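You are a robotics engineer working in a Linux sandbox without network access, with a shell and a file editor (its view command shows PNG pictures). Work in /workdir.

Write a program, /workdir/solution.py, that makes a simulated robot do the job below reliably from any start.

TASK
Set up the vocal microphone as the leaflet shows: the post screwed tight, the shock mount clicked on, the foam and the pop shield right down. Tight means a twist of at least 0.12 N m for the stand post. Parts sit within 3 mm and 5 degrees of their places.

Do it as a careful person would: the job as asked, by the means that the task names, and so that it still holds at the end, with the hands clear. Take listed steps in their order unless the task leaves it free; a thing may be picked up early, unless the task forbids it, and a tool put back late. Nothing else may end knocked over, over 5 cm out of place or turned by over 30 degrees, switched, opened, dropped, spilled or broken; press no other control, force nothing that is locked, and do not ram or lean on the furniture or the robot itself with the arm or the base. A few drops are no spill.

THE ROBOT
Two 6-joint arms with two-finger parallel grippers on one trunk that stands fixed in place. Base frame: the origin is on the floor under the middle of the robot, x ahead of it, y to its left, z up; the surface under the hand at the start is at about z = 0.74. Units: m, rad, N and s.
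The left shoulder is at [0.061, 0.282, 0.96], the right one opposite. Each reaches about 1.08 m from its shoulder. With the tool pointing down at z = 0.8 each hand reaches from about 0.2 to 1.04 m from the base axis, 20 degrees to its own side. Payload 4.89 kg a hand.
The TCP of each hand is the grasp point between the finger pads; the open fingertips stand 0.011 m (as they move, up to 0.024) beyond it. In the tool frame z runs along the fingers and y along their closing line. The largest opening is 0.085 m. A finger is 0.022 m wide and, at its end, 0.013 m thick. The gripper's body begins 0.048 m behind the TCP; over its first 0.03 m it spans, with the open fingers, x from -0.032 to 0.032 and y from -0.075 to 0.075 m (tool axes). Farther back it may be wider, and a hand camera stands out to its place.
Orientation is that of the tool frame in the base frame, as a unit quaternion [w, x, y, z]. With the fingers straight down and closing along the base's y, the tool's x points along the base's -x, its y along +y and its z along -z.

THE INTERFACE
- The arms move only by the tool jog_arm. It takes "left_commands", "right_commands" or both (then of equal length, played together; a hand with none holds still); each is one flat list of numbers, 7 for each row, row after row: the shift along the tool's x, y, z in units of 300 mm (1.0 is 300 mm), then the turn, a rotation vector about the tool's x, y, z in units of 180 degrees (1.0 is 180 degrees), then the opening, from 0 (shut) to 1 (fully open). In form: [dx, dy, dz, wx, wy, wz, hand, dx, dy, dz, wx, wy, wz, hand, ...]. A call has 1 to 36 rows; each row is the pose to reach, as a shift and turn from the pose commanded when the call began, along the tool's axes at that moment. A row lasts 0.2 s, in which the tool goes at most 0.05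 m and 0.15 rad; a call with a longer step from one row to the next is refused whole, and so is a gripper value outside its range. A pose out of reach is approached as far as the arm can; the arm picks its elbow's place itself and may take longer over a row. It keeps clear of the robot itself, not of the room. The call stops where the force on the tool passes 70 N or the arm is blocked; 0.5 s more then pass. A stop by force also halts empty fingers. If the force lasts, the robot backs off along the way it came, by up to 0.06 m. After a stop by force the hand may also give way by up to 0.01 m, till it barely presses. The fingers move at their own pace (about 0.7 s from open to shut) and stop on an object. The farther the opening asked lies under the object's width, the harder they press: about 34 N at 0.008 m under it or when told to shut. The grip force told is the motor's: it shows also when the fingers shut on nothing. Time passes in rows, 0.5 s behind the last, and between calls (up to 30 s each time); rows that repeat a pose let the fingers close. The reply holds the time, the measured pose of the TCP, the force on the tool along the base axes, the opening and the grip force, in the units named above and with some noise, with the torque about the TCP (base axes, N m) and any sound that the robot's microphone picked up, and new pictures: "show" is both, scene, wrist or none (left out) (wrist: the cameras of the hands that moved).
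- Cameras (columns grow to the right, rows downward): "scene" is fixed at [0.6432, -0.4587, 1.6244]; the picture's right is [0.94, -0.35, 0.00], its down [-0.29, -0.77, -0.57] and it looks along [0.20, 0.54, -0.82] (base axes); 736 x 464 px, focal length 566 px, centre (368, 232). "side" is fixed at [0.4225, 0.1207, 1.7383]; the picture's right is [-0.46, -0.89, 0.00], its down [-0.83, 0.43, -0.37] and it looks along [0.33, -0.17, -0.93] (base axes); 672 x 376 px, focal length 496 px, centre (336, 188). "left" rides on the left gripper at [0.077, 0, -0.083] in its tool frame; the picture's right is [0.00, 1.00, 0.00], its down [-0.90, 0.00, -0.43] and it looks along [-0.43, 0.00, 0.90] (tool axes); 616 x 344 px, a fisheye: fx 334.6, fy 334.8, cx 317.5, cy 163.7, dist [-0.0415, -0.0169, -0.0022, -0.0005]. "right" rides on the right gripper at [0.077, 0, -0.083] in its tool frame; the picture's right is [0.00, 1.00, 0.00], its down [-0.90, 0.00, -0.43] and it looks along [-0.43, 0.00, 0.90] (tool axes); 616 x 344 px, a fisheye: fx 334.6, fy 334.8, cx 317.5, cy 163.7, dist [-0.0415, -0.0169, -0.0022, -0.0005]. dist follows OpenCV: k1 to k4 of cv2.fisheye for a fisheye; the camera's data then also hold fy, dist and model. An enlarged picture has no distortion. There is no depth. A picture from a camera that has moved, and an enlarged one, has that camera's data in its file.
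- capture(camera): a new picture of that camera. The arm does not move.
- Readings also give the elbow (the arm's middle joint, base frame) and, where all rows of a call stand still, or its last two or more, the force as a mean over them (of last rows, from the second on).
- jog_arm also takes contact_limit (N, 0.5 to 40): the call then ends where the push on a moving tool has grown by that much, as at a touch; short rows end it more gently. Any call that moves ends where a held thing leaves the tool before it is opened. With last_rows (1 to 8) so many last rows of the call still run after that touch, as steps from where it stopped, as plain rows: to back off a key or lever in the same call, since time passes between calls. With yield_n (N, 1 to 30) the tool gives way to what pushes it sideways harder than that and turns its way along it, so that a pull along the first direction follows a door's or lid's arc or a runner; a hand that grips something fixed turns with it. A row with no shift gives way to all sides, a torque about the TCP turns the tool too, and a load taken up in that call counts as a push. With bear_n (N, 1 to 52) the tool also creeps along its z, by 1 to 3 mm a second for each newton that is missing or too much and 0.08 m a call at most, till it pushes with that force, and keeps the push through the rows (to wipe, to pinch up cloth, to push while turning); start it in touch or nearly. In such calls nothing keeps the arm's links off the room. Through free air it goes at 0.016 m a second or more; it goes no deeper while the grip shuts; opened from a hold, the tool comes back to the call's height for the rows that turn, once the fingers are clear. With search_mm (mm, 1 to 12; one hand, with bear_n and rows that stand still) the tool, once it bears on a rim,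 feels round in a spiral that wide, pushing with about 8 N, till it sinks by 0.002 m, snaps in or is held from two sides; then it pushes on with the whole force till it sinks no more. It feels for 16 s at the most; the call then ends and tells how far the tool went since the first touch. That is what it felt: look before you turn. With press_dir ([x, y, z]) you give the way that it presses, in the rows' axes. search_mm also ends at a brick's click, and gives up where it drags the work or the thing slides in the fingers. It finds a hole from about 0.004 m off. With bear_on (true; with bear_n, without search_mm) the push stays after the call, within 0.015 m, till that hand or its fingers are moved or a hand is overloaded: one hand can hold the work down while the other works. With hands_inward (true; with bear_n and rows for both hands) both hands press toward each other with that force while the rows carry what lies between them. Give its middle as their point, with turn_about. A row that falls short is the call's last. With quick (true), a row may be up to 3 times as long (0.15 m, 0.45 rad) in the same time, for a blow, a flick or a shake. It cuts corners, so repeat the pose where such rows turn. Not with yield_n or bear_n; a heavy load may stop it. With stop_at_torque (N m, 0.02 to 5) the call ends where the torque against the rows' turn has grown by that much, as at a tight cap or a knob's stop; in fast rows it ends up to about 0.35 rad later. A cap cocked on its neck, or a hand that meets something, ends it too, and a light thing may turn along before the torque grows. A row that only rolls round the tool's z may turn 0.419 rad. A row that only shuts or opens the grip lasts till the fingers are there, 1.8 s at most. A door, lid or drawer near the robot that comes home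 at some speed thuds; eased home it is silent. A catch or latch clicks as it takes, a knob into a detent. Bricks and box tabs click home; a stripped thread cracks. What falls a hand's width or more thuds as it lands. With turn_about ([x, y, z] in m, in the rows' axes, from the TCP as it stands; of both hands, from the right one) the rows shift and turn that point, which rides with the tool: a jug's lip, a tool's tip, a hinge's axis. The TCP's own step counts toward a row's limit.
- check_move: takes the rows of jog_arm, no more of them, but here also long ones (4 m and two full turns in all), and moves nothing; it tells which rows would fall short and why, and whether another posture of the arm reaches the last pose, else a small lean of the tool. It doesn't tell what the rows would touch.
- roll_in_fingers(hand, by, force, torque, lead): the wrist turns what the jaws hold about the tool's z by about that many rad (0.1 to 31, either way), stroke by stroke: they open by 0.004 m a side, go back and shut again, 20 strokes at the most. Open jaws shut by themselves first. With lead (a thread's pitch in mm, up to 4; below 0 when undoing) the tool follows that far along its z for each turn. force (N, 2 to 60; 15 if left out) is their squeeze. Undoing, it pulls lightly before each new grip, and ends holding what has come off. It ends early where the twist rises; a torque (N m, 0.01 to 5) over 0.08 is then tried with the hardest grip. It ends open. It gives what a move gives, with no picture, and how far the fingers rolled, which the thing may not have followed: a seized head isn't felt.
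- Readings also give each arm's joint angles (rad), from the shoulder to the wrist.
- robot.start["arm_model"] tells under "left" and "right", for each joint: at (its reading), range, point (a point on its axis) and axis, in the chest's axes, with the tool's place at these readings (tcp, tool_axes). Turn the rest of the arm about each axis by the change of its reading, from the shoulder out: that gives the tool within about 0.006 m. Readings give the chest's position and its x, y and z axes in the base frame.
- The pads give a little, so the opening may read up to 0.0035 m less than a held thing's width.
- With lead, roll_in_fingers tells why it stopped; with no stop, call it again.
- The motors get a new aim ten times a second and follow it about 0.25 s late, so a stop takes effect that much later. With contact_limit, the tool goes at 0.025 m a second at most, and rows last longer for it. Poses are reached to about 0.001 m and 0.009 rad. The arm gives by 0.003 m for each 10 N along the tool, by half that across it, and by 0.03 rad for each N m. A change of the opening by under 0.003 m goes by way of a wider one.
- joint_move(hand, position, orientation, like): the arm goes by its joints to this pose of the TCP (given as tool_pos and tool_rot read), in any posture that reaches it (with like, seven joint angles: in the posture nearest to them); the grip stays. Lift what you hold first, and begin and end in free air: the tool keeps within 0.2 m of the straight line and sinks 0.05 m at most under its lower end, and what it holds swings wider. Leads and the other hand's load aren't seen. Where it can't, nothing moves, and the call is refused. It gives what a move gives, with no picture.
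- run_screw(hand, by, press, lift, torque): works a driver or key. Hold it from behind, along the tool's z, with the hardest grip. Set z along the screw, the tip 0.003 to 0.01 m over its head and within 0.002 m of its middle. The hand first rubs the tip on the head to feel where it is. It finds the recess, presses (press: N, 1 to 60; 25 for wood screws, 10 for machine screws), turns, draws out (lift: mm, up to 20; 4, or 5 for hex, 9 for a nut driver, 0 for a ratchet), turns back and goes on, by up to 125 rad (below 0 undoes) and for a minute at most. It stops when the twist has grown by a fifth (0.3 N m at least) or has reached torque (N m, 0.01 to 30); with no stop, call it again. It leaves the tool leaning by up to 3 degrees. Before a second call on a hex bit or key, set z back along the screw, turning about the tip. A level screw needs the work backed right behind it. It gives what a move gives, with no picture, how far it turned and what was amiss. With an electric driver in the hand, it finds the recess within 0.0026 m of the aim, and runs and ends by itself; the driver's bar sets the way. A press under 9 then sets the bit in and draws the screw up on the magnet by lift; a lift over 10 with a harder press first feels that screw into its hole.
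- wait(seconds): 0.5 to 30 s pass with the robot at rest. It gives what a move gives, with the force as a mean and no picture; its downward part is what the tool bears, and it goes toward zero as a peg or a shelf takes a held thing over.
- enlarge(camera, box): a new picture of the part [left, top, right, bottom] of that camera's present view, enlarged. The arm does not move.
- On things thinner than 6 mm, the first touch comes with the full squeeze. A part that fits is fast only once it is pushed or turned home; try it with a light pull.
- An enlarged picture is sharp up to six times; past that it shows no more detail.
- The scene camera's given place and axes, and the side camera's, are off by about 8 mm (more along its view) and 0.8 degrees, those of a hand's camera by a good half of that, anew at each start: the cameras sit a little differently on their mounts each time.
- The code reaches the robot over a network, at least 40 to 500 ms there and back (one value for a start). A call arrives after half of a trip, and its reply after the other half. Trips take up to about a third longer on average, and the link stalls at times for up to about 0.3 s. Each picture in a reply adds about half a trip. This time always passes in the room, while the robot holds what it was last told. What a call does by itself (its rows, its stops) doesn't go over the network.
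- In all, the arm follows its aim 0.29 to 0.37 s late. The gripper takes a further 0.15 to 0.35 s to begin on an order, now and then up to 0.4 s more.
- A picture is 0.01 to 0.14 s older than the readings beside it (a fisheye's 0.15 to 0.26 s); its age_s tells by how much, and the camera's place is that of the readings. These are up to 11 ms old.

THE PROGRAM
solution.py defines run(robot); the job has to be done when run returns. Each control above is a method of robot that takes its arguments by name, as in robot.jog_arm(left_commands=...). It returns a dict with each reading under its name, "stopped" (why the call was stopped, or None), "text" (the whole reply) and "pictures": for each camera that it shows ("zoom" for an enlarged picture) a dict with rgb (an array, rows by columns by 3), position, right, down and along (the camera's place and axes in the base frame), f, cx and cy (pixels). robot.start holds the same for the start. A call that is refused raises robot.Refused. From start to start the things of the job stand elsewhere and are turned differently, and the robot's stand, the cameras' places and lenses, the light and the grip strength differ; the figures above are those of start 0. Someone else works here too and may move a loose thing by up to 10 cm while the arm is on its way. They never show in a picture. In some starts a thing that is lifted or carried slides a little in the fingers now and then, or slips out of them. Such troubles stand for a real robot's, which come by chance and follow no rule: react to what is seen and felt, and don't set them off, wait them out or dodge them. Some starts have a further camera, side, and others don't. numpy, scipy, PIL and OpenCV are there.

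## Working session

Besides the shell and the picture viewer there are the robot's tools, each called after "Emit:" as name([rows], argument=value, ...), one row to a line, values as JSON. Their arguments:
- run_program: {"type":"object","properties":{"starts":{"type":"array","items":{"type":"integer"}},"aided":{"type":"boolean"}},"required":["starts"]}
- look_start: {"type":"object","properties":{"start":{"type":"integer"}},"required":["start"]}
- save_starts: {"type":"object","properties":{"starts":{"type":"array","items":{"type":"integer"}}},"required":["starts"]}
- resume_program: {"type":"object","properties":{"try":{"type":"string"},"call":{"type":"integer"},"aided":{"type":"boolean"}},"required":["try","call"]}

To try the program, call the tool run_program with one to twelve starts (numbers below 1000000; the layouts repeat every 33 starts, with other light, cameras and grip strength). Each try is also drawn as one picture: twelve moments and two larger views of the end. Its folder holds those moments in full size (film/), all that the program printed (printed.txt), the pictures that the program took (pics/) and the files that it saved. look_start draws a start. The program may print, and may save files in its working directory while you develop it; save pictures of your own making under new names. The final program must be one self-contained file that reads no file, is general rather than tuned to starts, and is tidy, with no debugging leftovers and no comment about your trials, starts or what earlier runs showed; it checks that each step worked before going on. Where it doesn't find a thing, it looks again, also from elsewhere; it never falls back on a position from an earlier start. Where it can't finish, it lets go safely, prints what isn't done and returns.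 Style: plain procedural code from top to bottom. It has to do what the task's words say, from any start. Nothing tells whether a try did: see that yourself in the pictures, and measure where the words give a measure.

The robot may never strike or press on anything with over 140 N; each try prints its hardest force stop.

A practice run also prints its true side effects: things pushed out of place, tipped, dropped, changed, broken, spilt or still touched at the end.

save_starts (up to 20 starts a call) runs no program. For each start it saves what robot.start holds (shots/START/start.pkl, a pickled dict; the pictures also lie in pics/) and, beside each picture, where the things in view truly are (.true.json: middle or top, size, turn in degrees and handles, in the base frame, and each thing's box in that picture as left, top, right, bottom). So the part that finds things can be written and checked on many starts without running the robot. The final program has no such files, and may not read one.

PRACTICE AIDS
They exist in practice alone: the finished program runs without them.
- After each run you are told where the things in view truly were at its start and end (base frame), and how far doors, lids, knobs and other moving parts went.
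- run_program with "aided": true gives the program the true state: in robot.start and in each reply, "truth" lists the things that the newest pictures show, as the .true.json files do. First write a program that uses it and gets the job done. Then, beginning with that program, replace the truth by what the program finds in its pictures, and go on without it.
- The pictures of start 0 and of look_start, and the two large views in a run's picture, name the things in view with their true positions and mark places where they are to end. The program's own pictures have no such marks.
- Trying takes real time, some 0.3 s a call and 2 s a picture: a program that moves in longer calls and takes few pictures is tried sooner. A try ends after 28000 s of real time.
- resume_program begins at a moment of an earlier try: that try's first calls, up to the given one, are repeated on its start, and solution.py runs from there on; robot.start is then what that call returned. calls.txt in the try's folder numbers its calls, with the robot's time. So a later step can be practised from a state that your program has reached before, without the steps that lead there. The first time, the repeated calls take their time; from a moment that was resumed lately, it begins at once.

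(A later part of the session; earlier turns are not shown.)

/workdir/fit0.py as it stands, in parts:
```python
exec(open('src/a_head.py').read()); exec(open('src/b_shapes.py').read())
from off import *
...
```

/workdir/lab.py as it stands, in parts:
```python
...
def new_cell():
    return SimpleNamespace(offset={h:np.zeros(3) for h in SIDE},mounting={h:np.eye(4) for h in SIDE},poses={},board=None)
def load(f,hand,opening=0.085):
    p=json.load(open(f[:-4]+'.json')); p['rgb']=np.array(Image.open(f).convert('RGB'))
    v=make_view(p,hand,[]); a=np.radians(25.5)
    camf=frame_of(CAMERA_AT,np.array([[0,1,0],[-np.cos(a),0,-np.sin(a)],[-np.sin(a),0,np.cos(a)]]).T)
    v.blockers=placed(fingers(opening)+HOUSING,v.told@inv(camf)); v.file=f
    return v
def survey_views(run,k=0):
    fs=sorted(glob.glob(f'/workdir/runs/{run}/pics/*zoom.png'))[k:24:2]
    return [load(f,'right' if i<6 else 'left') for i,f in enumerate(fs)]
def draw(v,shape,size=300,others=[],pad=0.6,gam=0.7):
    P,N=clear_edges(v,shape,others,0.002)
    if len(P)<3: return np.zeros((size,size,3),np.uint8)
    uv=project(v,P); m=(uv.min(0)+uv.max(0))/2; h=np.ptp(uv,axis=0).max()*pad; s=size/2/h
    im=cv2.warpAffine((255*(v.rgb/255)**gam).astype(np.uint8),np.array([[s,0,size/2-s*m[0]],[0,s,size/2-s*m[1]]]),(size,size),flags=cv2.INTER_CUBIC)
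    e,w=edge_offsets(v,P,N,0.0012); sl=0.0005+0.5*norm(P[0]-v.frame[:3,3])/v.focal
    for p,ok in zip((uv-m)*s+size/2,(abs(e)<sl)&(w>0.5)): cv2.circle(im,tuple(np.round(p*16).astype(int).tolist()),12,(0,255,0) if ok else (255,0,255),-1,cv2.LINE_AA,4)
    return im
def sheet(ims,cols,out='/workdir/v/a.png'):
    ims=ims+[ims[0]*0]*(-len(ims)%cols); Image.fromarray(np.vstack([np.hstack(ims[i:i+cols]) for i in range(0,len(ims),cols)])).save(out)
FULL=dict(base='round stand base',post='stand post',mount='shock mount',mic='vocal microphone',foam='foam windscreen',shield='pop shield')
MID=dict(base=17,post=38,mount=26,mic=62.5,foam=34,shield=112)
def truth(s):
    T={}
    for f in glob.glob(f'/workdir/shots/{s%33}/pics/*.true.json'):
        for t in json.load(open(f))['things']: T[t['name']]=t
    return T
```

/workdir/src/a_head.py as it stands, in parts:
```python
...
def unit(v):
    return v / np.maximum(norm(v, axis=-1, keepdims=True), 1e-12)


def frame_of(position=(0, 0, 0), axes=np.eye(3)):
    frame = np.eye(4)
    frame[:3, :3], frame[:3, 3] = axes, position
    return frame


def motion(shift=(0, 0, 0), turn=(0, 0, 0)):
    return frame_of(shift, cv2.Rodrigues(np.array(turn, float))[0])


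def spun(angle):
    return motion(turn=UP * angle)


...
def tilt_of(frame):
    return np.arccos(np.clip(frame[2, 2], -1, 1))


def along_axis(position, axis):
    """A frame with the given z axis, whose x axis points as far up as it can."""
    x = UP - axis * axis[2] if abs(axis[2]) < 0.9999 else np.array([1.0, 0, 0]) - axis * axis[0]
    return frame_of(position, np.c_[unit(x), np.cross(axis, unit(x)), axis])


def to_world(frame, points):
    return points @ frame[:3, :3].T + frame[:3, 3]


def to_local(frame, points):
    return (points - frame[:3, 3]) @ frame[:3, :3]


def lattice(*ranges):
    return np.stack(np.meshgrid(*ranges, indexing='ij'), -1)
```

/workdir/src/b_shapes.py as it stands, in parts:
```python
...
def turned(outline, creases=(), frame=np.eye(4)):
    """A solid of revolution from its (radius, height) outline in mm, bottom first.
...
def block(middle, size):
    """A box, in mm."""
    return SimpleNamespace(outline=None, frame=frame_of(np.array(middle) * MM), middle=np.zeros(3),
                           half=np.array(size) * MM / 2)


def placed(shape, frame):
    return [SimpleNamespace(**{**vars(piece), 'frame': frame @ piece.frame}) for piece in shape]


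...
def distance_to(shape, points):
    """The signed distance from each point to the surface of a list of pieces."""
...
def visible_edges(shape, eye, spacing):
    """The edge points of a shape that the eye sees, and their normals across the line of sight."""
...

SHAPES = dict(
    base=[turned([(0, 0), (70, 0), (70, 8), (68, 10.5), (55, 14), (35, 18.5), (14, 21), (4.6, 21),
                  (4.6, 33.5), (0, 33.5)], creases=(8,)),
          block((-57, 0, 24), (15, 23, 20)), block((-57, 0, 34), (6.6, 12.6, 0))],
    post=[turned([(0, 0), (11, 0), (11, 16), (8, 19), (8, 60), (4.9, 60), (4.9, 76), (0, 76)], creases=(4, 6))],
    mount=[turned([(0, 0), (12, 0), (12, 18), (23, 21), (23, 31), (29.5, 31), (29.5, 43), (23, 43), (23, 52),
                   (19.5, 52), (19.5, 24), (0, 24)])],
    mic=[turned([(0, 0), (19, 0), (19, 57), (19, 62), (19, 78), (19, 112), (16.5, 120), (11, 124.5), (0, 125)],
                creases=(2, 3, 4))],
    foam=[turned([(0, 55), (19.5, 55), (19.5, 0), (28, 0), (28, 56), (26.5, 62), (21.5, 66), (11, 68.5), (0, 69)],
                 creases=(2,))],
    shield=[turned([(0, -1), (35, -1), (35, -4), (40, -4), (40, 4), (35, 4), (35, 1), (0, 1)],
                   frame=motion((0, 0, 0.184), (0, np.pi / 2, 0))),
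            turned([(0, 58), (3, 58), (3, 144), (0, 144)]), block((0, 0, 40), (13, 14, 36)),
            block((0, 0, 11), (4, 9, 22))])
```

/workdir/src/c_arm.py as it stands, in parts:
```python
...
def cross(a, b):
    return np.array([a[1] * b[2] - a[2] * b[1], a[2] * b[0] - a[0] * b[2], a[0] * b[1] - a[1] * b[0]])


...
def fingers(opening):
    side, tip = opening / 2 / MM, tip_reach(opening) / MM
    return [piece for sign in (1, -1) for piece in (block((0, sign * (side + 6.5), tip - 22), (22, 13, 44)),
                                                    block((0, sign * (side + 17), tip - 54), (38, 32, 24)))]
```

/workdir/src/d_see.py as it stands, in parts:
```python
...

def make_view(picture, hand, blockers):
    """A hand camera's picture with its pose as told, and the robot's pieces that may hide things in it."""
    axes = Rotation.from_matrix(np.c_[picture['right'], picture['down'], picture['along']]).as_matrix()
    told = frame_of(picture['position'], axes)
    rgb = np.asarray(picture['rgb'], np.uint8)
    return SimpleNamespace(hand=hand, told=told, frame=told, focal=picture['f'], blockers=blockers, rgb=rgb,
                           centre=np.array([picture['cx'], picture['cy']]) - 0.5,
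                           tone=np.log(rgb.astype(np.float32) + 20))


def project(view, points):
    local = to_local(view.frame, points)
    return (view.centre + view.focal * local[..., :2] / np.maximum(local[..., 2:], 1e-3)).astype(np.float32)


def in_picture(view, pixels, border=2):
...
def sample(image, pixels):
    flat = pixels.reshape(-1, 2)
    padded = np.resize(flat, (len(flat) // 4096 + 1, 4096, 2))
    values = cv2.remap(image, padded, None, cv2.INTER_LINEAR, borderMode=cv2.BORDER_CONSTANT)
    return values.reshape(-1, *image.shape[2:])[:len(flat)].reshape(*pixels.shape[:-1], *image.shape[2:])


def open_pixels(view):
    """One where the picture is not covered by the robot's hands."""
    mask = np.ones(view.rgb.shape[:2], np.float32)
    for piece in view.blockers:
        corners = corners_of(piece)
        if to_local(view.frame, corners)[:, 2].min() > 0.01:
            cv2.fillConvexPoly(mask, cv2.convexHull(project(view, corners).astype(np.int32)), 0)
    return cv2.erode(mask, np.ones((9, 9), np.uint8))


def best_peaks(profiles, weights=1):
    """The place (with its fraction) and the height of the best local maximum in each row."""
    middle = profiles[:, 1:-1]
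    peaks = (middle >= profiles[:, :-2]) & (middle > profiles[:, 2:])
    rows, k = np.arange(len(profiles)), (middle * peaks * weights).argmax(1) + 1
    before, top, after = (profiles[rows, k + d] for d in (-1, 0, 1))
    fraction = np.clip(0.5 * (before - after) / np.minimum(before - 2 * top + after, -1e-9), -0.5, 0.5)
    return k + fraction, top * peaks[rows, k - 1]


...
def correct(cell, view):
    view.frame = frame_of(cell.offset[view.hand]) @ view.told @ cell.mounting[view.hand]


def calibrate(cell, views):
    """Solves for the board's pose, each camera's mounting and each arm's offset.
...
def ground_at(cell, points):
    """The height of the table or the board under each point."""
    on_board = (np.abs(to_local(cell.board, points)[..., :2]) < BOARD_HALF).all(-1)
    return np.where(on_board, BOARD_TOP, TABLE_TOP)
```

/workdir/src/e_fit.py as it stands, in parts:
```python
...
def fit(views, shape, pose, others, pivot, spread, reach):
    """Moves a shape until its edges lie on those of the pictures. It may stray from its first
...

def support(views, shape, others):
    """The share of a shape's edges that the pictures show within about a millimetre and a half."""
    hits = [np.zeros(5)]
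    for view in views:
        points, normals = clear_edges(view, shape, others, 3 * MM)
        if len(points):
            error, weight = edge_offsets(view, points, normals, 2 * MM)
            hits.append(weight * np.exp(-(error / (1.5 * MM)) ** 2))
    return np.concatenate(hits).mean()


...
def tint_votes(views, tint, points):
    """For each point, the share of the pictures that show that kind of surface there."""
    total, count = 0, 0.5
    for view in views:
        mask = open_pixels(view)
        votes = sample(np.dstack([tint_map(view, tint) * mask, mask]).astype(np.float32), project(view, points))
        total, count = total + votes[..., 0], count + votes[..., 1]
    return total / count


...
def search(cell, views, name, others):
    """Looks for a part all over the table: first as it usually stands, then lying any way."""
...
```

View /workdir/v/a.png

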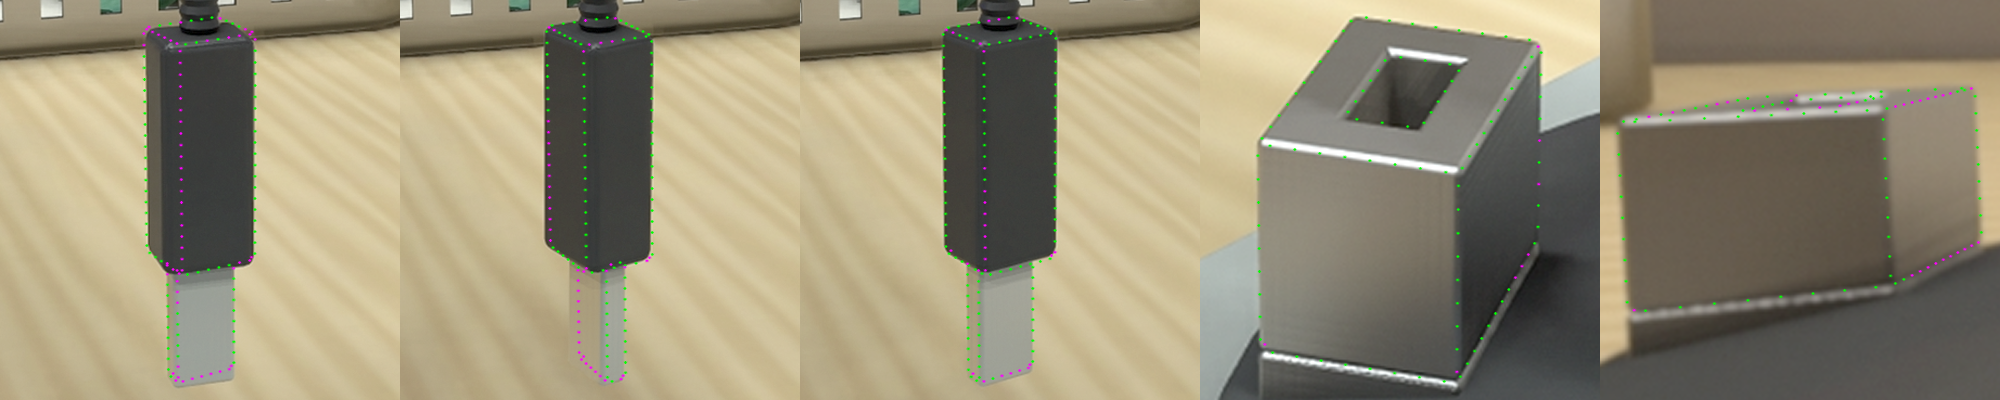

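```bash
cd /workdir; python - <<'E'
import re
s=open('src/b_shapes.py').read()
i=s.index('SHAPES = dict(')
s=s[:i]+'''SHAPES = dict(
    base=[turned([(0, 0), (70, 0), (70, 8), (68, 10.5), (55, 14), (35, 18.5), (14, 21), (4.6, 21),
                  (4.6, 32), (3.8, 33), (0, 33)], creases=(9,)),
          block((-57, 0, 24.9), (15.5, 23, 17.8)), block((-57, 0, 33.8), (5.8, 11.8, 0))],
    post=[turned([(0, 0), (11, 0), (11, 16), (8, 19), (8, 60), (4.9, 60), (4.9, 74.5), (3.6, 76), (0, 76)],
                 creases=(4,))],
    mount=[turned([(0, 0), (12, 0), (12, 18), (23, 21), (23, 31), (29.5, 31), (29.5, 43), (23, 43), (23, 52),
                   (19.5, 52), (19.5, 24), (0, 24)])],
    mic=[turned([(0, 0), (17, 0), (19, 2), (19, 57), (19, 62), (19, 78), (19, 112), (16.5, 120), (11, 124.5),
                 (0, 125.5)], creases=(3, 4, 5))],
    foam=[turned([(0, 55), (19.5, 55), (19.5, 0), (28, 0), (28, 55.5), (26.3, 61.5), (21, 66), (11, 68.3), (0, 69)],
                 creases=(2,))],
    shield=[turned([(0, -1), (35, -1), (35, -4), (40, -4), (40, 4), (35, 4), (35, 1), (0, 1)],
                   frame=motion((0, 0, 0.184), (0, np.pi / 2, 0))),
            turned([(0, 60), (3, 60), (3, 144), (0, 144)]), block((0, 0, 41), (12.6, 14.4, 38)),
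            block((0, 0, 11), (4, 11, 22))])
'''
open('src/b_shapes.py','w').write(s)
E
cat > t3.py <<'E'
from lab import *
import cProfile,pstats
V=survey_views('020_start33'); c=new_cell(); t=time.time(); print(calibrate(c,V),time.time()-t)
pr=cProfile.Profile(); pr.enable()
others=[]
for n in ('base','shield','foam','mic','mount','post'):
    t=time.time(); p,s,k=search(c,V,n,others); others+=placed(SHAPES[n],p); print(n,p[:3,3],round(s,2),round(time.time()-t,1))
pr.disable(); pstats.Stats(pr).sort_stats('cumtime').print_stats(28)
E
python t3.py | cut -c1-150
```

```text
{'left': np.int64(840), 'right': np.int64(808)} 4.086266994476318
base [0.661 0.019 0.752] 0.91 12.6
shield [0.8   0.2   0.752] 0.8 31.0
foam [0.862 0.268 0.769] 0.86 27.2
mic [ 0.881 -0.146  0.758] 0.78 36.7
mount [ 0.778 -0.17   0.74 ] 0.76 7.1
post [ 0.604 -0.14   0.74 ] 0.76 9.3
         9651224 function calls (9601872 primitive calls) in 123.910 seconds

   Ordered by: cumulative time
   List reduced from 334 to 28 due to restriction <28>

   ncalls  tottime  percall  cumtime  percall filename:lineno(function)
        6    0.044    0.007  123.906   20.651 /workdir/src/e_fit.py:211(search)
        8    0.177    0.022   68.521    8.565 /workdir/src/e_fit.py:179(best_guesses)
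      128   25.057    0.196   43.271    0.338 /workdir/src/e_fit.py:128(match)
     2952    0.265    0.000   31.360    0.011 /workdir/src/e_fit.py:4(clear_edges)
68461/19139    0.040    0.000   25.265    0.001 {built-in method builtins.max}
      360    0.006    0.000   25.249    0.070 /workdir/src/e_fit.py:223(<lambda>)
      360    0.058    0.000   25.232    0.070 /workdir/src/e_fit.py:63(support)
      192    8.788    0.046   23.800    0.124 /workdir/src/e_fit.py:106(edge_maps)
     2826    0.853    0.000   21.558    0.008 /workdir/src/b_shapes.py:101(visible_edges)
     5500    3.799    0.001   17.714    0.003 /workdir/src/b_shapes.py:56(ray_gap)
   405202   17.428    0.000   17.428    0.000 {method 'reduce' of 'numpy.ufunc' objects}
        8    0.483    0.060   15.179    1.897 /workdir/src/e_fit.py:160(guesses)
       22    0.257    0.012   14.879    0.676 /workdir/src/e_fit.py:33(fit)
       16    0.001    0.000   13.361    0.835 /workdir/src/e_fit.py:199(settle)
        8    0.209    0.026   13.136    1.642 /workdir/src/e_fit.py:96(tint_votes)
     6332    1.362    0.000   11.305    0.002 /workdir/src/b_shapes.py:77(piece_lines)
    12522    2.583    0.000   10.250    0.001 /workdir/src/b_shapes.py:31(distance_to)
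    24327    3.954    0.000    8.190    0.000 /workdir/src/d_see.py:14(project)
     3389    1.142    0.000    7.764    0.002 /workdir/src/e_fit.py:16(edge_offsets)
     1824    0.208    0.000    7.563    0.004 /workdir/src/d_see.py:30(open_pixels)
   150935    0.203    0.000    6.906    0.000 {method 'sum' of 'numpy.ndarray' objects}
       96    0.552    0.006    6.689    0.070 /workdir/src/e_fit.py:82(tint_map)
    65833    5.569    0.000    5.569    0.000 /workdir/src/a_head.py:76(to_local)
    52240    1.204    0.000    5.177    0.000 /workdir/src/b_shapes.py:72(line_points)
```

```bash
cd /workdir; python - <<'E'
s=open('src/d_see.py').read()
old=s[s.index('def make_view'):s.index('def project')]
new='''def make_view(picture, hand, blockers):
    """A hand camera's picture with its pose as told, and a mask of where the robot's hands don't cover it."""
    axes = Rotation.from_matrix(np.c_[picture['right'], picture['down'], picture['along']]).as_matrix()
    told, rgb = frame_of(picture['position'], axes), np.asarray(picture['rgb'], np.uint8)
    view = SimpleNamespace(hand=hand, told=told, frame=told, focal=picture['f'], blockers=blockers, rgb=rgb,
                           centre=np.array([picture['cx'], picture['cy']]) - 0.5,
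                           tone=np.log(rgb.astype(np.float32) + 20), mask=np.ones(rgb.shape[:2], np.float32))
    for corners in map(corners_of, blockers):
        if to_local(told, corners)[:, 2].min() > 0.01:
            cv2.fillConvexPoly(view.mask, cv2.convexHull(project(view, corners).astype(np.int32)), 0)
    view.mask = cv2.erode(view.mask, np.ones((9, 9), np.uint8))
    return view


'''
s=s.replace(old,new)
s=s.replace(s[s.index('def open_pixels'):s.index('def best_peaks')],'')
s=s.replace('open_pixels(view)','view.mask')
open('src/d_see.py','w').write(s)

s=open('src/e_fit.py').read()
s=s[:s.index('def support(')].rstrip()+'\n'
open('src/e_fit.py','w').write(s)

s=open('lab.py').read()
s=s.replace("""    v=make_view(p,hand,[]); a=np.radians(25.5)""","""    a=np.radians(25.5); told=frame_of(p['position'],np.c_[p['right'],p['down'],p['along']])""")
s=s.replace("v.blockers=placed(fingers(opening)+HOUSING,v.told@inv(camf)); v.file=f","v=make_view(p,hand,placed(fingers(opening)+HOUSING,told@inv(camf))); v.file=f")
open('lab.py','w').write(s)
E
cat > src/f_search.py <<'E'

# ---------------------------------------------------------------- searching for a part

FREE = [0.02, 0.02, 0.02, 0.3, 0.3, 0.3]
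FLAT = [0.02, 0.02, 1e-5, 1e-5, 1e-5, 0.3]


def add_search_maps(view):
    """Adds how well each pixel suits each kind of surface, and where edges of eight directions lie near."""
    tone, sharp = cv2.GaussianBlur(view.tone, (0, 0), 2), cv2.GaussianBlur(view.tone, (0, 0), 1)
    red, green, blue = cv2.split(tone - np.median(tone[::8, ::8], axis=(0, 1)) / 2)
    grey = tone.mean(2)
    light = grey - np.percentile(grey[::8, ::8], 75)
    neutral = np.clip((0.7 - np.ptp([red, green, blue], axis=0)) / 0.2, 0, 1)
    busy = cv2.morphologyEx(sharp.mean(2), cv2.MORPH_GRADIENT, np.ones((15, 15)))
    tints = dict(orange=np.clip((tone[..., 0] - tone[..., 1] - 0.35) / 0.2, 0, 1),
                 dark=np.clip((-light - 0.25) / 0.25, 0, 1) * neutral,
                 metal=np.clip((busy - 0.1) / 0.15, 0, 1) * np.clip((light + 1.1) / 0.3, 0, 1) * neutral)
    view.tints = {name: np.float32(np.dstack([tint * view.mask, view.mask])) for name, tint in tints.items()}
    dx, dy = (np.array(cv2.split(cv2.Sobel(sharp, -1, *order, scale=1 / 8))) for order in ((1, 0), (0, 1)))
    xx, xy, yy = (dx * dx).sum(0), (dx * dy).sum(0), (dy * dy).sum(0)
    strengths = [np.uint8(127 * ((xx * c * c + 2 * xy * c * s + yy * s * s) / (xx + yy + 0.03 ** 2)) ** 3)
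                 for c, s, _ in np.float32(level_directions(16)[:8])]
    view.edges = {}
    for radius in (2, 4):
        disc = cv2.getStructuringElement(cv2.MORPH_ELLIPSE, (2 * radius + 1, 2 * radius + 1))
        near = np.float32([cv2.dilate(strength, disc) for strength in strengths])
        view.edges[radius] = np.pad(np.int8((near - 0.6 * near.mean(0)) * view.mask), ((0, 0), (1, 1), (1, 1)))


def outline_templates(piece, count):
    """A turned piece's edge points and normals as seen from every tenth degree off its axis."""
    templates = []
    for angle in np.clip(np.arange(19) * 10, 1, 179) * DEGREE:
        eye = piece.middle + 0.4 * np.array([np.sin(angle), 0, np.cos(angle)])
        points, normals = visible_edges(placed([piece], inv(piece.frame)), eye, 2 * MM)
        pick = np.linspace(0, len(points) - 1, count).astype(int)
        templates.append(np.r_[points[pick], points[pick] + MM * normals[pick]] - piece.middle)
    return np.float32(templates)


def match(views, radius, templates, centres, axes):
    """Scores many guesses of a turned piece's centre and axis against the pictures' edges."""
    total, count, half = np.zeros(len(centres)), np.full(len(centres), 1.5), templates.shape[1] // 2
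    for view in views:
        seen, edges = sample(view.mask, project(view, centres)) > 0.5, view.edges[radius]
        for chunk in np.array_split(np.flatnonzero(seen), len(centres) // 4000 + 1):
            centre, z = np.float32(to_local(view.frame, centres[chunk])), np.float32(axes[chunk] @ view.frame[:3, :3])
            y = unit(np.cross(centre, z))
            angle = np.arccos(np.clip(-(unit(centre) * z).sum(1), -1, 1))
            local = templates[np.round(angle / (10 * DEGREE)).astype(int)] @ np.stack([np.cross(y, z), y, z], 1)
            local += centre[:, None]
            u, v = (local[..., k] / local[..., 2] * np.float32(view.focal) for k in (0, 1))
            way = np.round(np.arctan2(v[:, half:] - v[:, :half], u[:, half:] - u[:, :half]) * (8 / np.pi)).astype(int)
            col = np.clip(u[:, :half] + np.float32(view.centre[0] + 1.5), 0, edges.shape[2] - 1).astype(int)
            row = np.clip(v[:, :half] + np.float32(view.centre[1] + 1.5), 0, edges.shape[1] - 1).astype(int)
            total[chunk] += edges[way & 7, row, col].mean(1)
        count += seen
    return total / count


def directions(count):
    """Directions spread evenly over the sphere."""
    z = 1 - 2 * (np.arange(count) + 0.5) / count
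    angle = np.arange(count) * np.pi * (3 - np.sqrt(5))
    return np.c_[np.sqrt(1 - z * z) * np.cos(angle), np.sqrt(1 - z * z) * np.sin(angle), z]


def level_directions(count):
    angle = np.arange(count) * 2 * np.pi / count
    return np.c_[np.cos(angle), np.sin(angle), 0 * angle]


def guesses(cell, views, part, axes, gaps, others):
    """Centres and axes for a part's main piece at which the pictures show its colour,
    with its lowest point within the gaps above the ground."""
    piece = part.shape[0]
    radii, heights = (piece.outline - [0, part.tint_at]).T
    drops = -(np.outer(axes[:, 2], heights) - np.outer(np.sqrt(1 - axes[:, 2] ** 2), radii)).min(1)
    levels = np.arange(TABLE_TOP + drops.min() + gaps[0], BOARD_TOP + drops.max() + gaps[1] + 4 * MM, 4 * MM)
    spots = lattice(*(np.arange(a, b, 4 * MM) for a, b in zip(WORK_LOW, WORK_HIGH)), levels).reshape(-1, 3)
    sums = sum(sample(view.tints[part.tint], project(view, spots)) for view in views)
    votes = sums[:, 0] / (sums[:, 1] + 0.5)
    spots, votes = spots[votes > 0.5], votes[votes > 0.5]
    free = distance_to(others, spots) > 4 * MM
    spots, votes = spots[free], votes[free]
    gap = np.float32(spots[:, 2] - ground_at(cell, spots))[:, None] - np.float32(drops)
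    i, j = np.nonzero((gap > gaps[0]) & (gap < gaps[1]))
    keep = np.argsort(-votes[i], kind='stable')[:250000]
    i, j = i[keep], j[keep]
    return spots[i] + axes[j] * (piece.middle[2] - part.tint_at), axes[j], votes[i]


def best_guesses(views, piece, centres, axes, votes):
    """The few best distinct guesses, each sharpened by a local search, as frames of the piece."""
    keep = np.argsort(-match(views, 4, outline_templates(piece, 14), centres, axes) * votes)[:15000]
    centres, axes, templates = centres[keep], axes[keep], outline_templates(piece, 48)
    scores = match(views, 4, templates, centres, axes) * votes[keep]
    least, rng, frames = 0.6 * max(scores.max(), 0), np.random.default_rng(0), []
    while len(frames) < 5 and scores.max() > least:
        centre, axis = centres[scores.argmax()], axes[scores.argmax()]
        scores[(norm(centres - centre, axis=1) < 0.015) & (axes @ axis > 0.85)] = 0
        for size in (1, 0.7, 0.4, 0.25):
            shifts, leans = rng.normal(size=(2, 300, 3)) * size * (np.arange(300) > 0)[:, None]
            near, ways = centre + shifts * 2.5 * MM, unit(axis + leans * 0.08)
            local = match(views, 2, templates, near, ways)
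            centre, axis = near[local.argmax()], ways[local.argmax()]
        frames.append((local.max(), along_axis(centre, axis) @ frame_of(-piece.middle)))
    frames.sort(key=lambda entry: -entry[0])
    return [frame for score, frame in frames[:3] if score > 0.75 * frames[0][0]]


def best_spin(views, part, frame):
    """The part's pose from that of its main piece: spun until its mark lies on the pictures' edges."""
    poses = np.array([frame @ spun(angle * DEGREE) @ inv(part.shape[0].frame) for angle in range(360)])
    marks = poses @ part.mark.frame @ frame_of(part.mark.middle)
    return poses[match(views, 2, outline_templates(part.mark, 48), marks[:, :3, 3], marks[:, :3, 2]).argmax()]


def settle(cell, views, part, pose, others, reach):
    """Fits a loose part; one that stands about upright on the ground is set quite upright."""
    pivot = pose @ frame_of(to_world(part.shape[0].frame, part.shape[0].middle))
    pose, share, count = fit(views, part.shape, pose, others, pivot, FREE, reach)
    foot = np.r_[pose[:2, 3], ground_at(cell, pose[:3, 3])]
    if part is not SHIELD and tilt_of(pose) < 4 * DEGREE and abs(pose[2, 3] - foot[2]) < 3 * MM:
        pose = motion(foot, UP * np.arctan2(pose[1, 0], pose[0, 0]))
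        pose, share, count = fit(views, part.shape, pose, others, pose, FLAT, 2 * MM)
    return pose, share, count


def search(cell, views, part, others):
    """Looks for a part all over the table: first as it usually stands, then lying any way."""
    piece, best, ways = part.shape[0], (None, 0.0, 0), directions(400)
    usual = (level_directions(24), (0.138, 0.150)) if part is SHIELD else (UP[None], (-2.5 * MM, 2.5 * MM))
    for axes, gaps in (usual, (ways, (-3 * MM, 6 * MM)), (directions(200), (-3 * MM, 0.05))):
        centres, axes, votes = guesses(cell, views, part, axes, gaps, others)
        for frame in best_guesses(views, piece, centres, axes, votes) if len(votes) else []:
            pose = frame @ inv(piece.frame)
            if part.mark:
                pose = best_spin(views, part, fit(views, [piece], pose, others, frame, FREE, 3 * MM)[0] @ piece.frame)
            best = max(best, settle(cell, views, part, pose, others, 3 * MM), key=lambda entry: entry[1])
        if best[1] > part.sure:
            break
    return best
E
python - <<'E'
s=open('/workdir/src/b_shapes.py').read()
i=s.index('SHAPES = dict(')
s=s[:i]+'''BASE = SimpleNamespace(
    name='base', tint='dark', tint_at=0.012, sure=0.6,
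    shape=[turned([(0, 0), (70, 0), (70, 8), (68, 10.5), (55, 14), (35, 18.5), (14, 21), (4.6, 21), (4.6, 32),
                   (3.8, 33), (0, 33)], creases=(9,)),
           block((-57, 0, 24.9), (15.5, 23, 17.8)), block((-57, 0, 33.8), (5.8, 11.8, 0))],
    mark=turned([(0, 16), (9.5, 16), (9.5, 34), (0, 34)], creases=(2,), frame=frame_of((-0.057, 0, 0))))
POST = SimpleNamespace(
    name='post', tint='metal', tint_at=0.038, sure=0.5, mark=None,
    shape=[turned([(0, 0), (11, 0), (11, 16), (8, 19), (8, 60), (4.9, 60), (4.9, 74.5), (3.6, 76), (0, 76)],
                  creases=(4,))])
MOUNT = SimpleNamespace(
    name='shock mount', tint='dark', tint_at=0.035, sure=0.55, mark=None,
    shape=[turned([(0, 0), (12, 0), (12, 18), (23, 21), (23, 31), (29.5, 31), (29.5, 43), (23, 43), (23, 52),
                   (19.5, 52), (19.5, 24), (0, 24)])])
MIC = SimpleNamespace(
    name='microphone', tint='dark', tint_at=0.1, sure=0.55, mark=None,
    shape=[turned([(0, 0), (17, 0), (19, 2), (19, 57), (19, 62), (19, 78), (19, 112), (16.5, 120), (11, 124.5),
                   (0, 125.5)], creases=(3, 4, 5))])
FOAM = SimpleNamespace(
    name='foam', tint='orange', tint_at=0.035, sure=0.6, mark=None,
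    shape=[turned([(0, 55), (19.5, 55), (19.5, 0), (28, 0), (28, 55.5), (26.3, 61.5), (21, 66), (11, 68.3), (0, 69)],
                  creases=(2,))])
NECK = turned([(0, 60), (3, 60), (3, 144), (0, 144)])
SHIELD = SimpleNamespace(
    name='pop shield', tint='dark', tint_at=0.0, sure=0.55, mark=NECK,
    shape=[turned([(0, -1), (35, -1), (35, -4), (40, -4), (40, 4), (35, 4), (35, 1), (0, 1)],
                  frame=motion((0, 0, 0.184), (0, np.pi / 2, 0))),
           NECK, block((0, 0, 41), (12.6, 14.4, 38)), block((0, 0, 11), (4, 11, 22))])
PARTS = [BASE, SHIELD, FOAM, MIC, MOUNT, POST]
'''
open('/workdir/src/b_shapes.py','w').write(s)
open('/workdir/lab.py','a').write('''PN=dict(zip(['base','shield','foam','mic','mount','post'],PARTS)); SHAPES={k:p.shape for k,p in PN.items()}
''')
E
cat > t3.py <<'E'
from lab import *
for s in (33,35):
  V=survey_views(f'020_start{s}'); c=new_cell(); t=time.time(); print(calibrate(c,V),time.time()-t)
  t=time.time(); [add_search_maps(v) for v in V]; print(time.time()-t)
  others=[]; T=truth(s); c.poses={}
  for n,P in PN.items():
    t=time.time(); p,sh,k=search(c,V,P,others); others+=placed(P.shape,p); tr=T[FULL[n]]; c.poses[n]=p
    print(n,(to_world(p,UP*MID[n]*MM)-tr['centre'])*1000,round(tilt_of(p)/DEGREE),tr['tilt'],round(np.arctan2(p[1,0],p[0,0])/DEGREE,1),tr['yaw'],round(sh,2),round(time.time()-t,1))
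  pickle.dump(c,open(f'cell{s}.pkl','wb'))
E
python t3.py | cut -c1-150
```

```text
{'left': np.int64(840), 'right': np.int64(808)} 3.0664708614349365
1.7104442119598389
base [-0.076  0.052  0.001] 0 0 11.9 12.0 0.91 2.1
shield [-0.155  0.92  -0.21 ] 1 1 90.3 -90.0 0.8 3.7
foam [-0.015  0.787  0.088] 92 90 80.7 171.0 0.86 6.5
mic [123.332 156.927  -4.35 ] 91 87 -69.9 3.0 0.36 21.9
mount [ 0.092  0.11  -0.   ] 0 0 -20.7 -79.0 0.76 1.6
post [-0.056 -0.031 -0.   ] 0 0 -80.9 -29.0 0.76 2.1
{'left': np.int64(855), 'right': np.int64(703)} 3.259981632232666
1.530672311782837
base [0.15  0.269 0.001] 0 0 -13.3 -14.0 0.9 2.4
shield [-0.611  0.472  0.249] 1 1 -90.2 -90.0 0.82 4.1
foam [ 0.416  0.716 -1.03 ] 12 13 91.8 -63.0 0.89 0.8
mic [-0.217  0.429  0.499] 0 0 -0.0 122.0 0.82 1.6
mount [ 0.443 -0.163 -0.   ] 0 0 -47.3 -76.0 0.76 2.9
post [-0.136  0.064  0.   ] 0 0 0.0 -19.0 0.79 2.4
```

```bash
cd /workdir; cat > t3.py <<'E'
from lab import *
V=survey_views('020_start33'); c=pickle.load(open('cell33.pkl','rb')); [correct(c,v) for v in V]; [add_search_maps(v) for v in V]
others=sum([placed(SHAPES[n],c.poses[n]) for n in('base','shield','foam')],[])
T=truth(33)['vocal microphone']; print(T)
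cen,ax,vo=guesses(c,V,MIC,directions(400),(-0.003,0.006),others); print(len(vo),vo.min())
a0=unit(np.array(T['centre'])-[0.881,-0.146,0.758]); print(a0)
near=(norm(cen-T['centre'],axis=1)<0.006)&(ax@a0>0.985); print(near.sum(),vo[near])
sp=np.array(T['centre'])+a0*0.0375
print([sample(v.tints['dark'],project(v,sp[None]))[0].round(2).tolist() for v in V])
p=along_axis(np.array(T['centre'])-a0*0.0625,a0); p,s,k=settle(c,V,MIC,p,others,0.004); print(s)
sheet([draw(v,placed(MIC.shape,p),300,pad=1.0) for v in V],6)
E
python t3.py | cut -c1-250
```

```text
{'name': 'vocal microphone', 'centre': [0.89, -0.209, 0.762], 'size': [0.038, 0.038, 0.125], 'yaw': 3.0, 'tilt': 87, 'foot_top_z': [0.732, 0.792], 'box': [61, 233, 110, 267]}
250000 0.95419574
[ 0.141 -0.988  0.063]
0 []
[[1.0, 1.0], [1.0, 1.0], [1.0, 1.0], [1.0, 1.0], [1.0, 1.0], [1.0, 1.0], [0.0, 0.0], [0.0, 0.0], [0.0, 0.0], [1.0, 1.0], [1.0, 1.0], [0.0, 0.0]]
0.7754445
```

View /workdir/v/a.png

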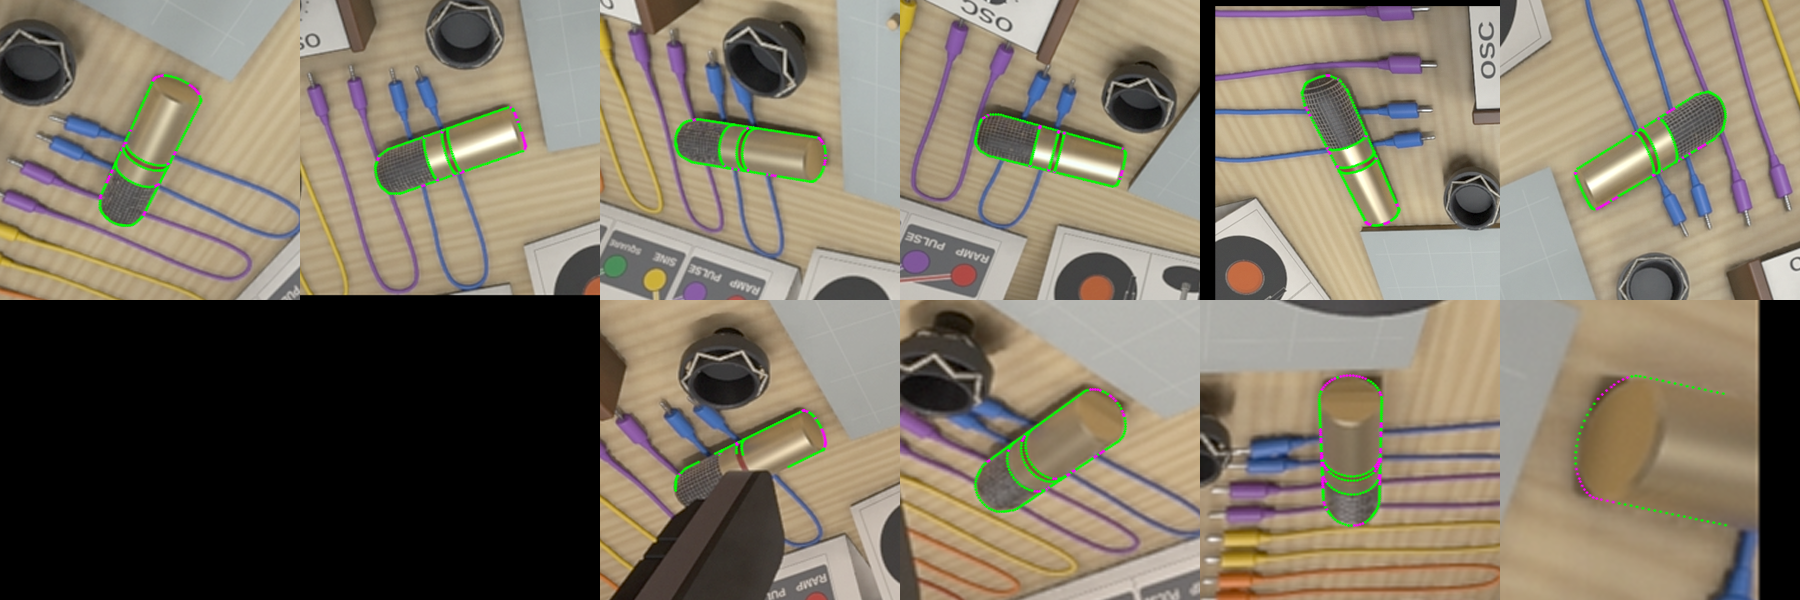

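```bash
cd /workdir; sed -i 's/    keep = np.argsort(-votes\[i\], kind=.stable.)\[:250000\]/    keep = slice(None)/' src/f_search.py; cat > t3.py <<'E'
from lab import *
V=survey_views('020_start33'); c=pickle.load(open('cell33.pkl','rb')); [correct(c,v) for v in V]; [add_search_maps(v) for v in V]
others=sum([placed(SHAPES[n],c.poses[n]) for n in('base','shield','foam','mount','post')],[])
import matplotlib; matplotlib.use('Agg'); import matplotlib.pyplot as plt
f,a=plt.subplots(1,2,figsize=(14,6))
for P,x in zip((MIC,POST),a):
  cen,ax,vo=guesses(c,V,P,directions(400),(-0.003,0.006),others); print(len(vo),[(vo>t).sum() for t in(.6,.7,.8,.9)])
  sp=cen-ax*(P.shape[0].middle[2]-P.tint_at); sp,k=np.unique(sp.round(4),axis=0,return_index=True); o=np.argsort(vo[k]); x.scatter(-sp[o,1],sp[o,0],c=vo[k][o],s=3); x.set_aspect(1)
plt.tight_layout(); plt.savefig('v/a.png',dpi=80)
E
python t3.py | cut -c1-250
```

```text
Traceback (most recent call last):
  File "/workdir/t3.py", line 4, in <module>
    import matplotlib; matplotlib.use('Agg'); import matplotlib.pyplot as plt
    ^^^^^^^^^^^^^^^^^
ModuleNotFoundError: No module named 'matplotlib'
```

View /workdir/v/a.png

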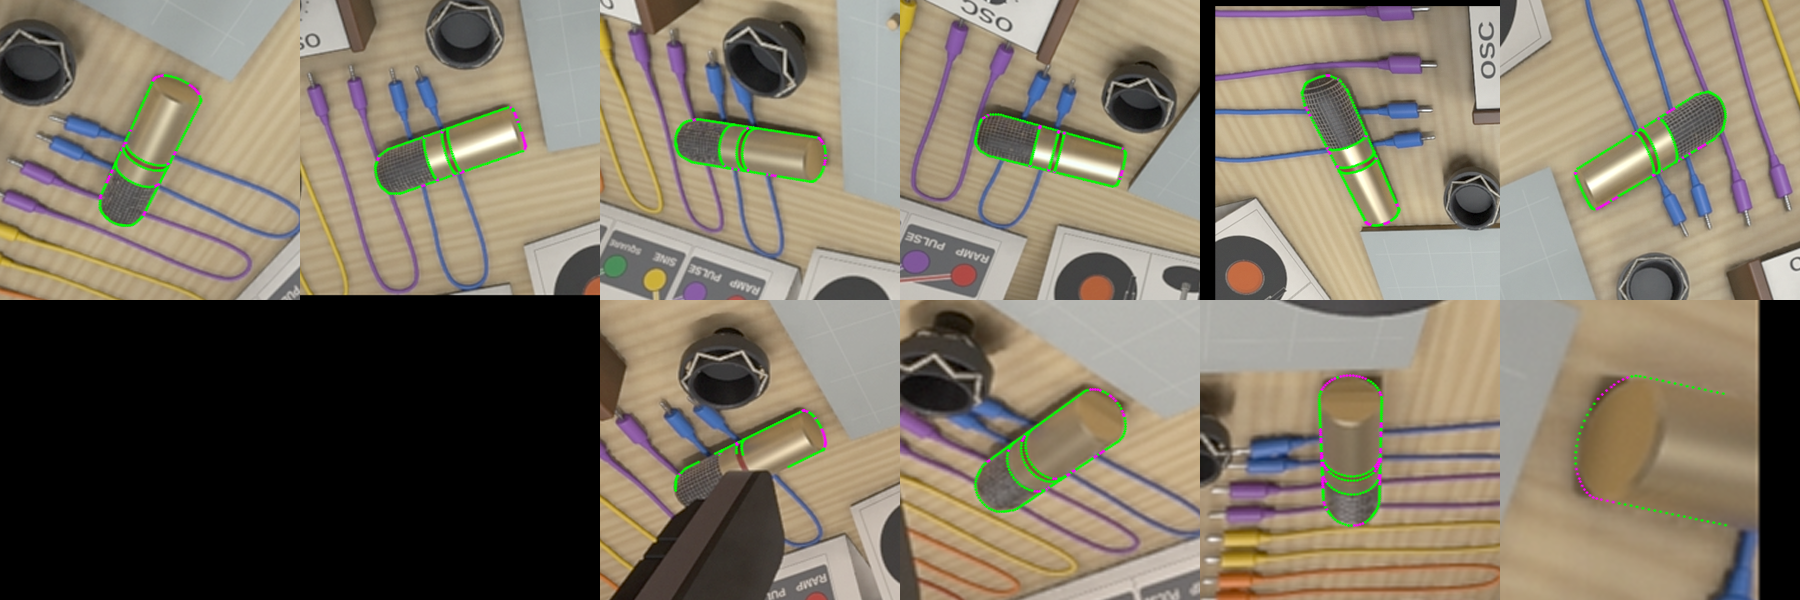

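```bash
cd /workdir; cat >> lab.py <<'E'
def topview(pts,val,lo,hi,scale=700,r=1):
    im=np.full((int(0.85*scale),int(1.3*scale),3),255,np.uint8); o=np.argsort(val)
    col=cv2.applyColorMap(np.uint8(np.clip((val-lo)/(hi-lo),0,1)*255)[:,None],cv2.COLORMAP_TURBO)[:,0,::-1]
    for x in np.arange(0.4,1.25,0.1): cv2.line(im,(0,int((1.22-x)*scale)),(9999,int((1.22-x)*scale)),(225,225,225)); cv2.putText(im,'%.1f'%x,(0,int((1.22-x)*scale)),0,0.4,(0,0,0))
    for y in np.arange(-0.6,0.65,0.1): cv2.line(im,(int((0.65-y)*scale),0),(int((0.65-y)*scale),9999),(225,225,225)); cv2.putText(im,'%.1f'%y,(int((0.65-y)*scale),12),0,0.4,(0,0,0))
    for p,k in zip(pts[o],col[o]): cv2.circle(im,(int((0.65-p[1])*scale),int((1.22-p[0])*scale)),r,k.tolist(),-1)
    return im
E
cat > t3.py <<'E'
from lab import *
V=survey_views('020_start33'); c=pickle.load(open('cell33.pkl','rb')); [correct(c,v) for v in V]; [add_search_maps(v) for v in V]
others=sum([placed(SHAPES[n],c.poses[n]) for n in('base','shield','foam','mount')],[])
ims=[]
for P in(MIC,POST):
  cen,ax,vo=guesses(c,V,P,directions(400),(-0.003,0.006),others); print(len(vo),[(vo>t).sum() for t in(.6,.7,.8,.9)])
  sp=cen-ax*(P.shape[0].middle[2]-P.tint_at); sp,k=np.unique(sp.round(4),axis=0,return_index=True); ims.append(topview(sp,vo[k],0.5,1,600))
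sheet(ims,2)
E
python t3.py | cut -c1-250
```

```text
4966512 [np.int64(3633966), np.int64(2002441), np.int64(1226942), np.int64(599016)]
14112348 [np.int64(11437126), np.int64(8473432), np.int64(5708699), np.int64(1930012)]
```

View /workdir/v/a.png

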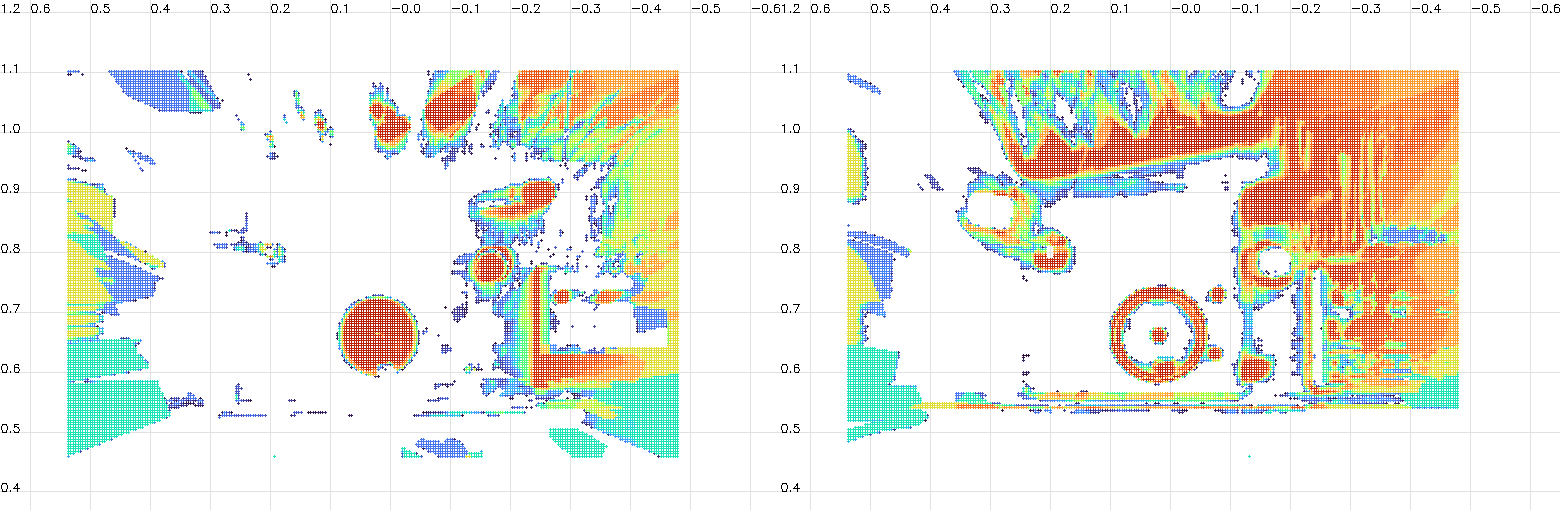

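```bash
cd /workdir; python - <<'E'
s=open('src/f_search.py').read()
old=s[s.index("    levels = np.arange(TABLE_TOP"):s.index("def best_guesses")]
new='''    levels = np.arange(TABLE_TOP + drops.min() + gaps[0], BOARD_TOP + drops.max() + gaps[1] + 5 * MM, 5 * MM)
    spots = lattice(*(np.arange(a, b, 5 * MM) for a, b in zip(WORK_LOW, WORK_HIGH)), levels).reshape(-1, 3)
    sums = sum(sample(view.tints[part.tint], project(view, spots)) for view in views)
    votes = np.minimum(sums[:, 0] / (sums[:, 1] + 1), 0.75)
    spots, votes = spots[votes > 0.55], votes[votes > 0.55]
    free = distance_to(others, spots) > 4 * MM
    spots, votes = spots[free], votes[free]
    gap = np.float32(spots[:, 2] - ground_at(cell, spots))[:, None] - np.float32(drops)
    pairs = np.flatnonzero((gap > gaps[0]) & (gap < gaps[1]))
    i, j = np.divmod(pairs[::len(pairs) // 1200000 + 1], len(axes))
    return spots[i] + axes[j] * (piece.middle[2] - part.tint_at), axes[j], votes[i]


'''
s=s.replace(old,new)
old=s[s.index("def search("):s.index("        centres, axes, votes = guesses(cell, views, part, axes, gaps, others)")]
new='''def search(cell, views, part, others):
    """Looks for a part all over the table: as it usually stands, lying, leaning, and on top of something."""
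    piece, best, ways = part.shape[0], (None, 0.0, 0), directions(400)
    usual = (level_directions(24), (0.138, 0.150)) if part is SHIELD else (UP[None], (-3 * MM, 3 * MM))
    lying, resting = (np.abs(ways[:, 2]) < 0.25) | (np.abs(ways[:, 2]) > 0.95), (-3 * MM, 6 * MM)
    for axes, gaps in (usual, (ways[lying], resting), (ways[~lying], resting), (ways[lying], (6 * MM, 0.06))):
'''
s=s.replace(old,new)
open('src/f_search.py','w').write(s)
E
cat > t4.py <<'E'
from lab import *
for s in map(int,sys.argv[2:]):
  V=survey_views(f'{sys.argv[1]}_start{s}'); c=new_cell(); t=time.time(); print(s,calibrate(c,V),time.time()-t)
  t=time.time(); [add_search_maps(v) for v in V]
  others=[]; T=truth(s); c.poses={}
  for n,P in PN.items():
    t=time.time(); p,sh,k=search(c,V,P,others); others+=placed(P.shape,p); tr=T[FULL[n]]; c.poses[n]=p
    print(n,(to_world(p,UP*MID[n]*MM)-tr['centre'])*1000,round(tilt_of(p)/DEGREE),tr['tilt'],round(np.arctan2(p[1,0],p[0,0])/DEGREE,1),tr['yaw'],round(sh,2),round(time.time()-t,1))
  pickle.dump(c,open(f'cell{s}.pkl','wb'))
E
python t4.py 020 33 35| cut -c1-150
```

```text
33 {'left': np.int64(840), 'right': np.int64(808)} 4.06207013130188
base [-0.076  0.052  0.001] 0 0 11.9 12.0 0.91 2.4
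shield [-0.155  0.921 -0.21 ] 1 1 -89.7 -90.0 0.8 3.0
foam [-0.015  0.785  0.088] 92 90 80.9 171.0 0.86 5.4
mic [-0.062  1.679 -0.38 ] 87 87 100.2 3.0 0.78 9.9
mount [ 0.092  0.11  -0.   ] 0 0 51.4 -79.0 0.76 2.5
post [-0.056 -0.031 -0.   ] 0 0 -88.8 -29.0 0.76 1.5
35 {'left': np.int64(855), 'right': np.int64(703)} 2.830202341079712
base [0.15  0.269 0.001] 0 0 -13.3 -14.0 0.9 1.6
shield [-0.611  0.472  0.249] 1 1 89.8 -90.0 0.82 3.9
foam [ 0.416  0.716 -1.03 ] 12 13 89.4 -63.0 0.89 0.7
mic [-0.217  0.429  0.499] 0 0 127.3 122.0 0.82 1.3
mount [ 0.443 -0.163 -0.   ] 0 0 151.3 -76.0 0.76 2.7
post [-0.136  0.065  0.   ] 0 0 0.0 -19.0 0.79 1.8
```

```bash
cd /workdir; cat > src/g_clutter.py <<'E'

# ---------------------------------------------------------------- other things on the table

def triangulate_features(views):
    """Points at which at least three pictures show the same feature."""
    sift, found = cv2.SIFT_create(2500, contrastThreshold=0.02), []
    for view in views:
        marks, looks = sift.detectAndCompute(cv2.cvtColor(view.rgb, cv2.COLOR_RGB2GRAY), np.uint8(view.mask))
        if marks:
            rays = np.c_[(cv2.KeyPoint_convert(marks) - view.centre) / view.focal, np.ones(len(marks))]
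            found.append((view.frame[:3, 3], unit(rays) @ view.frame[:3, :3].T, unit(np.sqrt(looks))))
    points, sources = [], []
    for pair, ((eye, rays, looks), (eye2, rays2, looks2)) in enumerate(combinations(found, 2)):
        aside = np.abs(unit(np.cross(rays, eye2 - eye)) @ rays2.T)
        likeness = np.where(aside < 0.004, looks @ looks2.T, 0)
        i, j = np.arange(len(rays)), likeness.argmax(1)
        normals = np.cross(rays, rays2[j])
        depth = (np.cross(eye2 - eye, rays2[j]) * normals).sum(1) / (normals * normals).sum(1)
        good = (likeness[i, j] > 0.88) & (likeness.argmax(0)[j] == i) & (norm(normals, axis=1) > 0.15) & (depth > 0.1)
        points.append((eye + rays * depth[:, None])[good])
        sources += [pair] * good.sum()
    points, sources = np.concatenate(points), np.array(sources)
    return points[[len(set(sources[near])) >= 3 for near in cKDTree(points).query_ball_point(points, 3 * MM)]]
E
cat > t3.py <<'E'
from lab import *
ims=[]
for s in(33,35):
  V=survey_views(f'020_start{s}'); c=pickle.load(open(f'cell{s}.pkl','rb')); [correct(c,v) for v in V]
  t=time.time(); P=triangulate_features(V); print(len(P),time.time()-t)
  P=P[P[:,2]>ground_at(c,P)+0.005]
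  ims.append(topview(P,P[:,2],0.74,0.95,700,2))
sheet(ims,2)
E
python t3.py
```

```text
3825 2.207594156265259
3767 2.034160852432251
```

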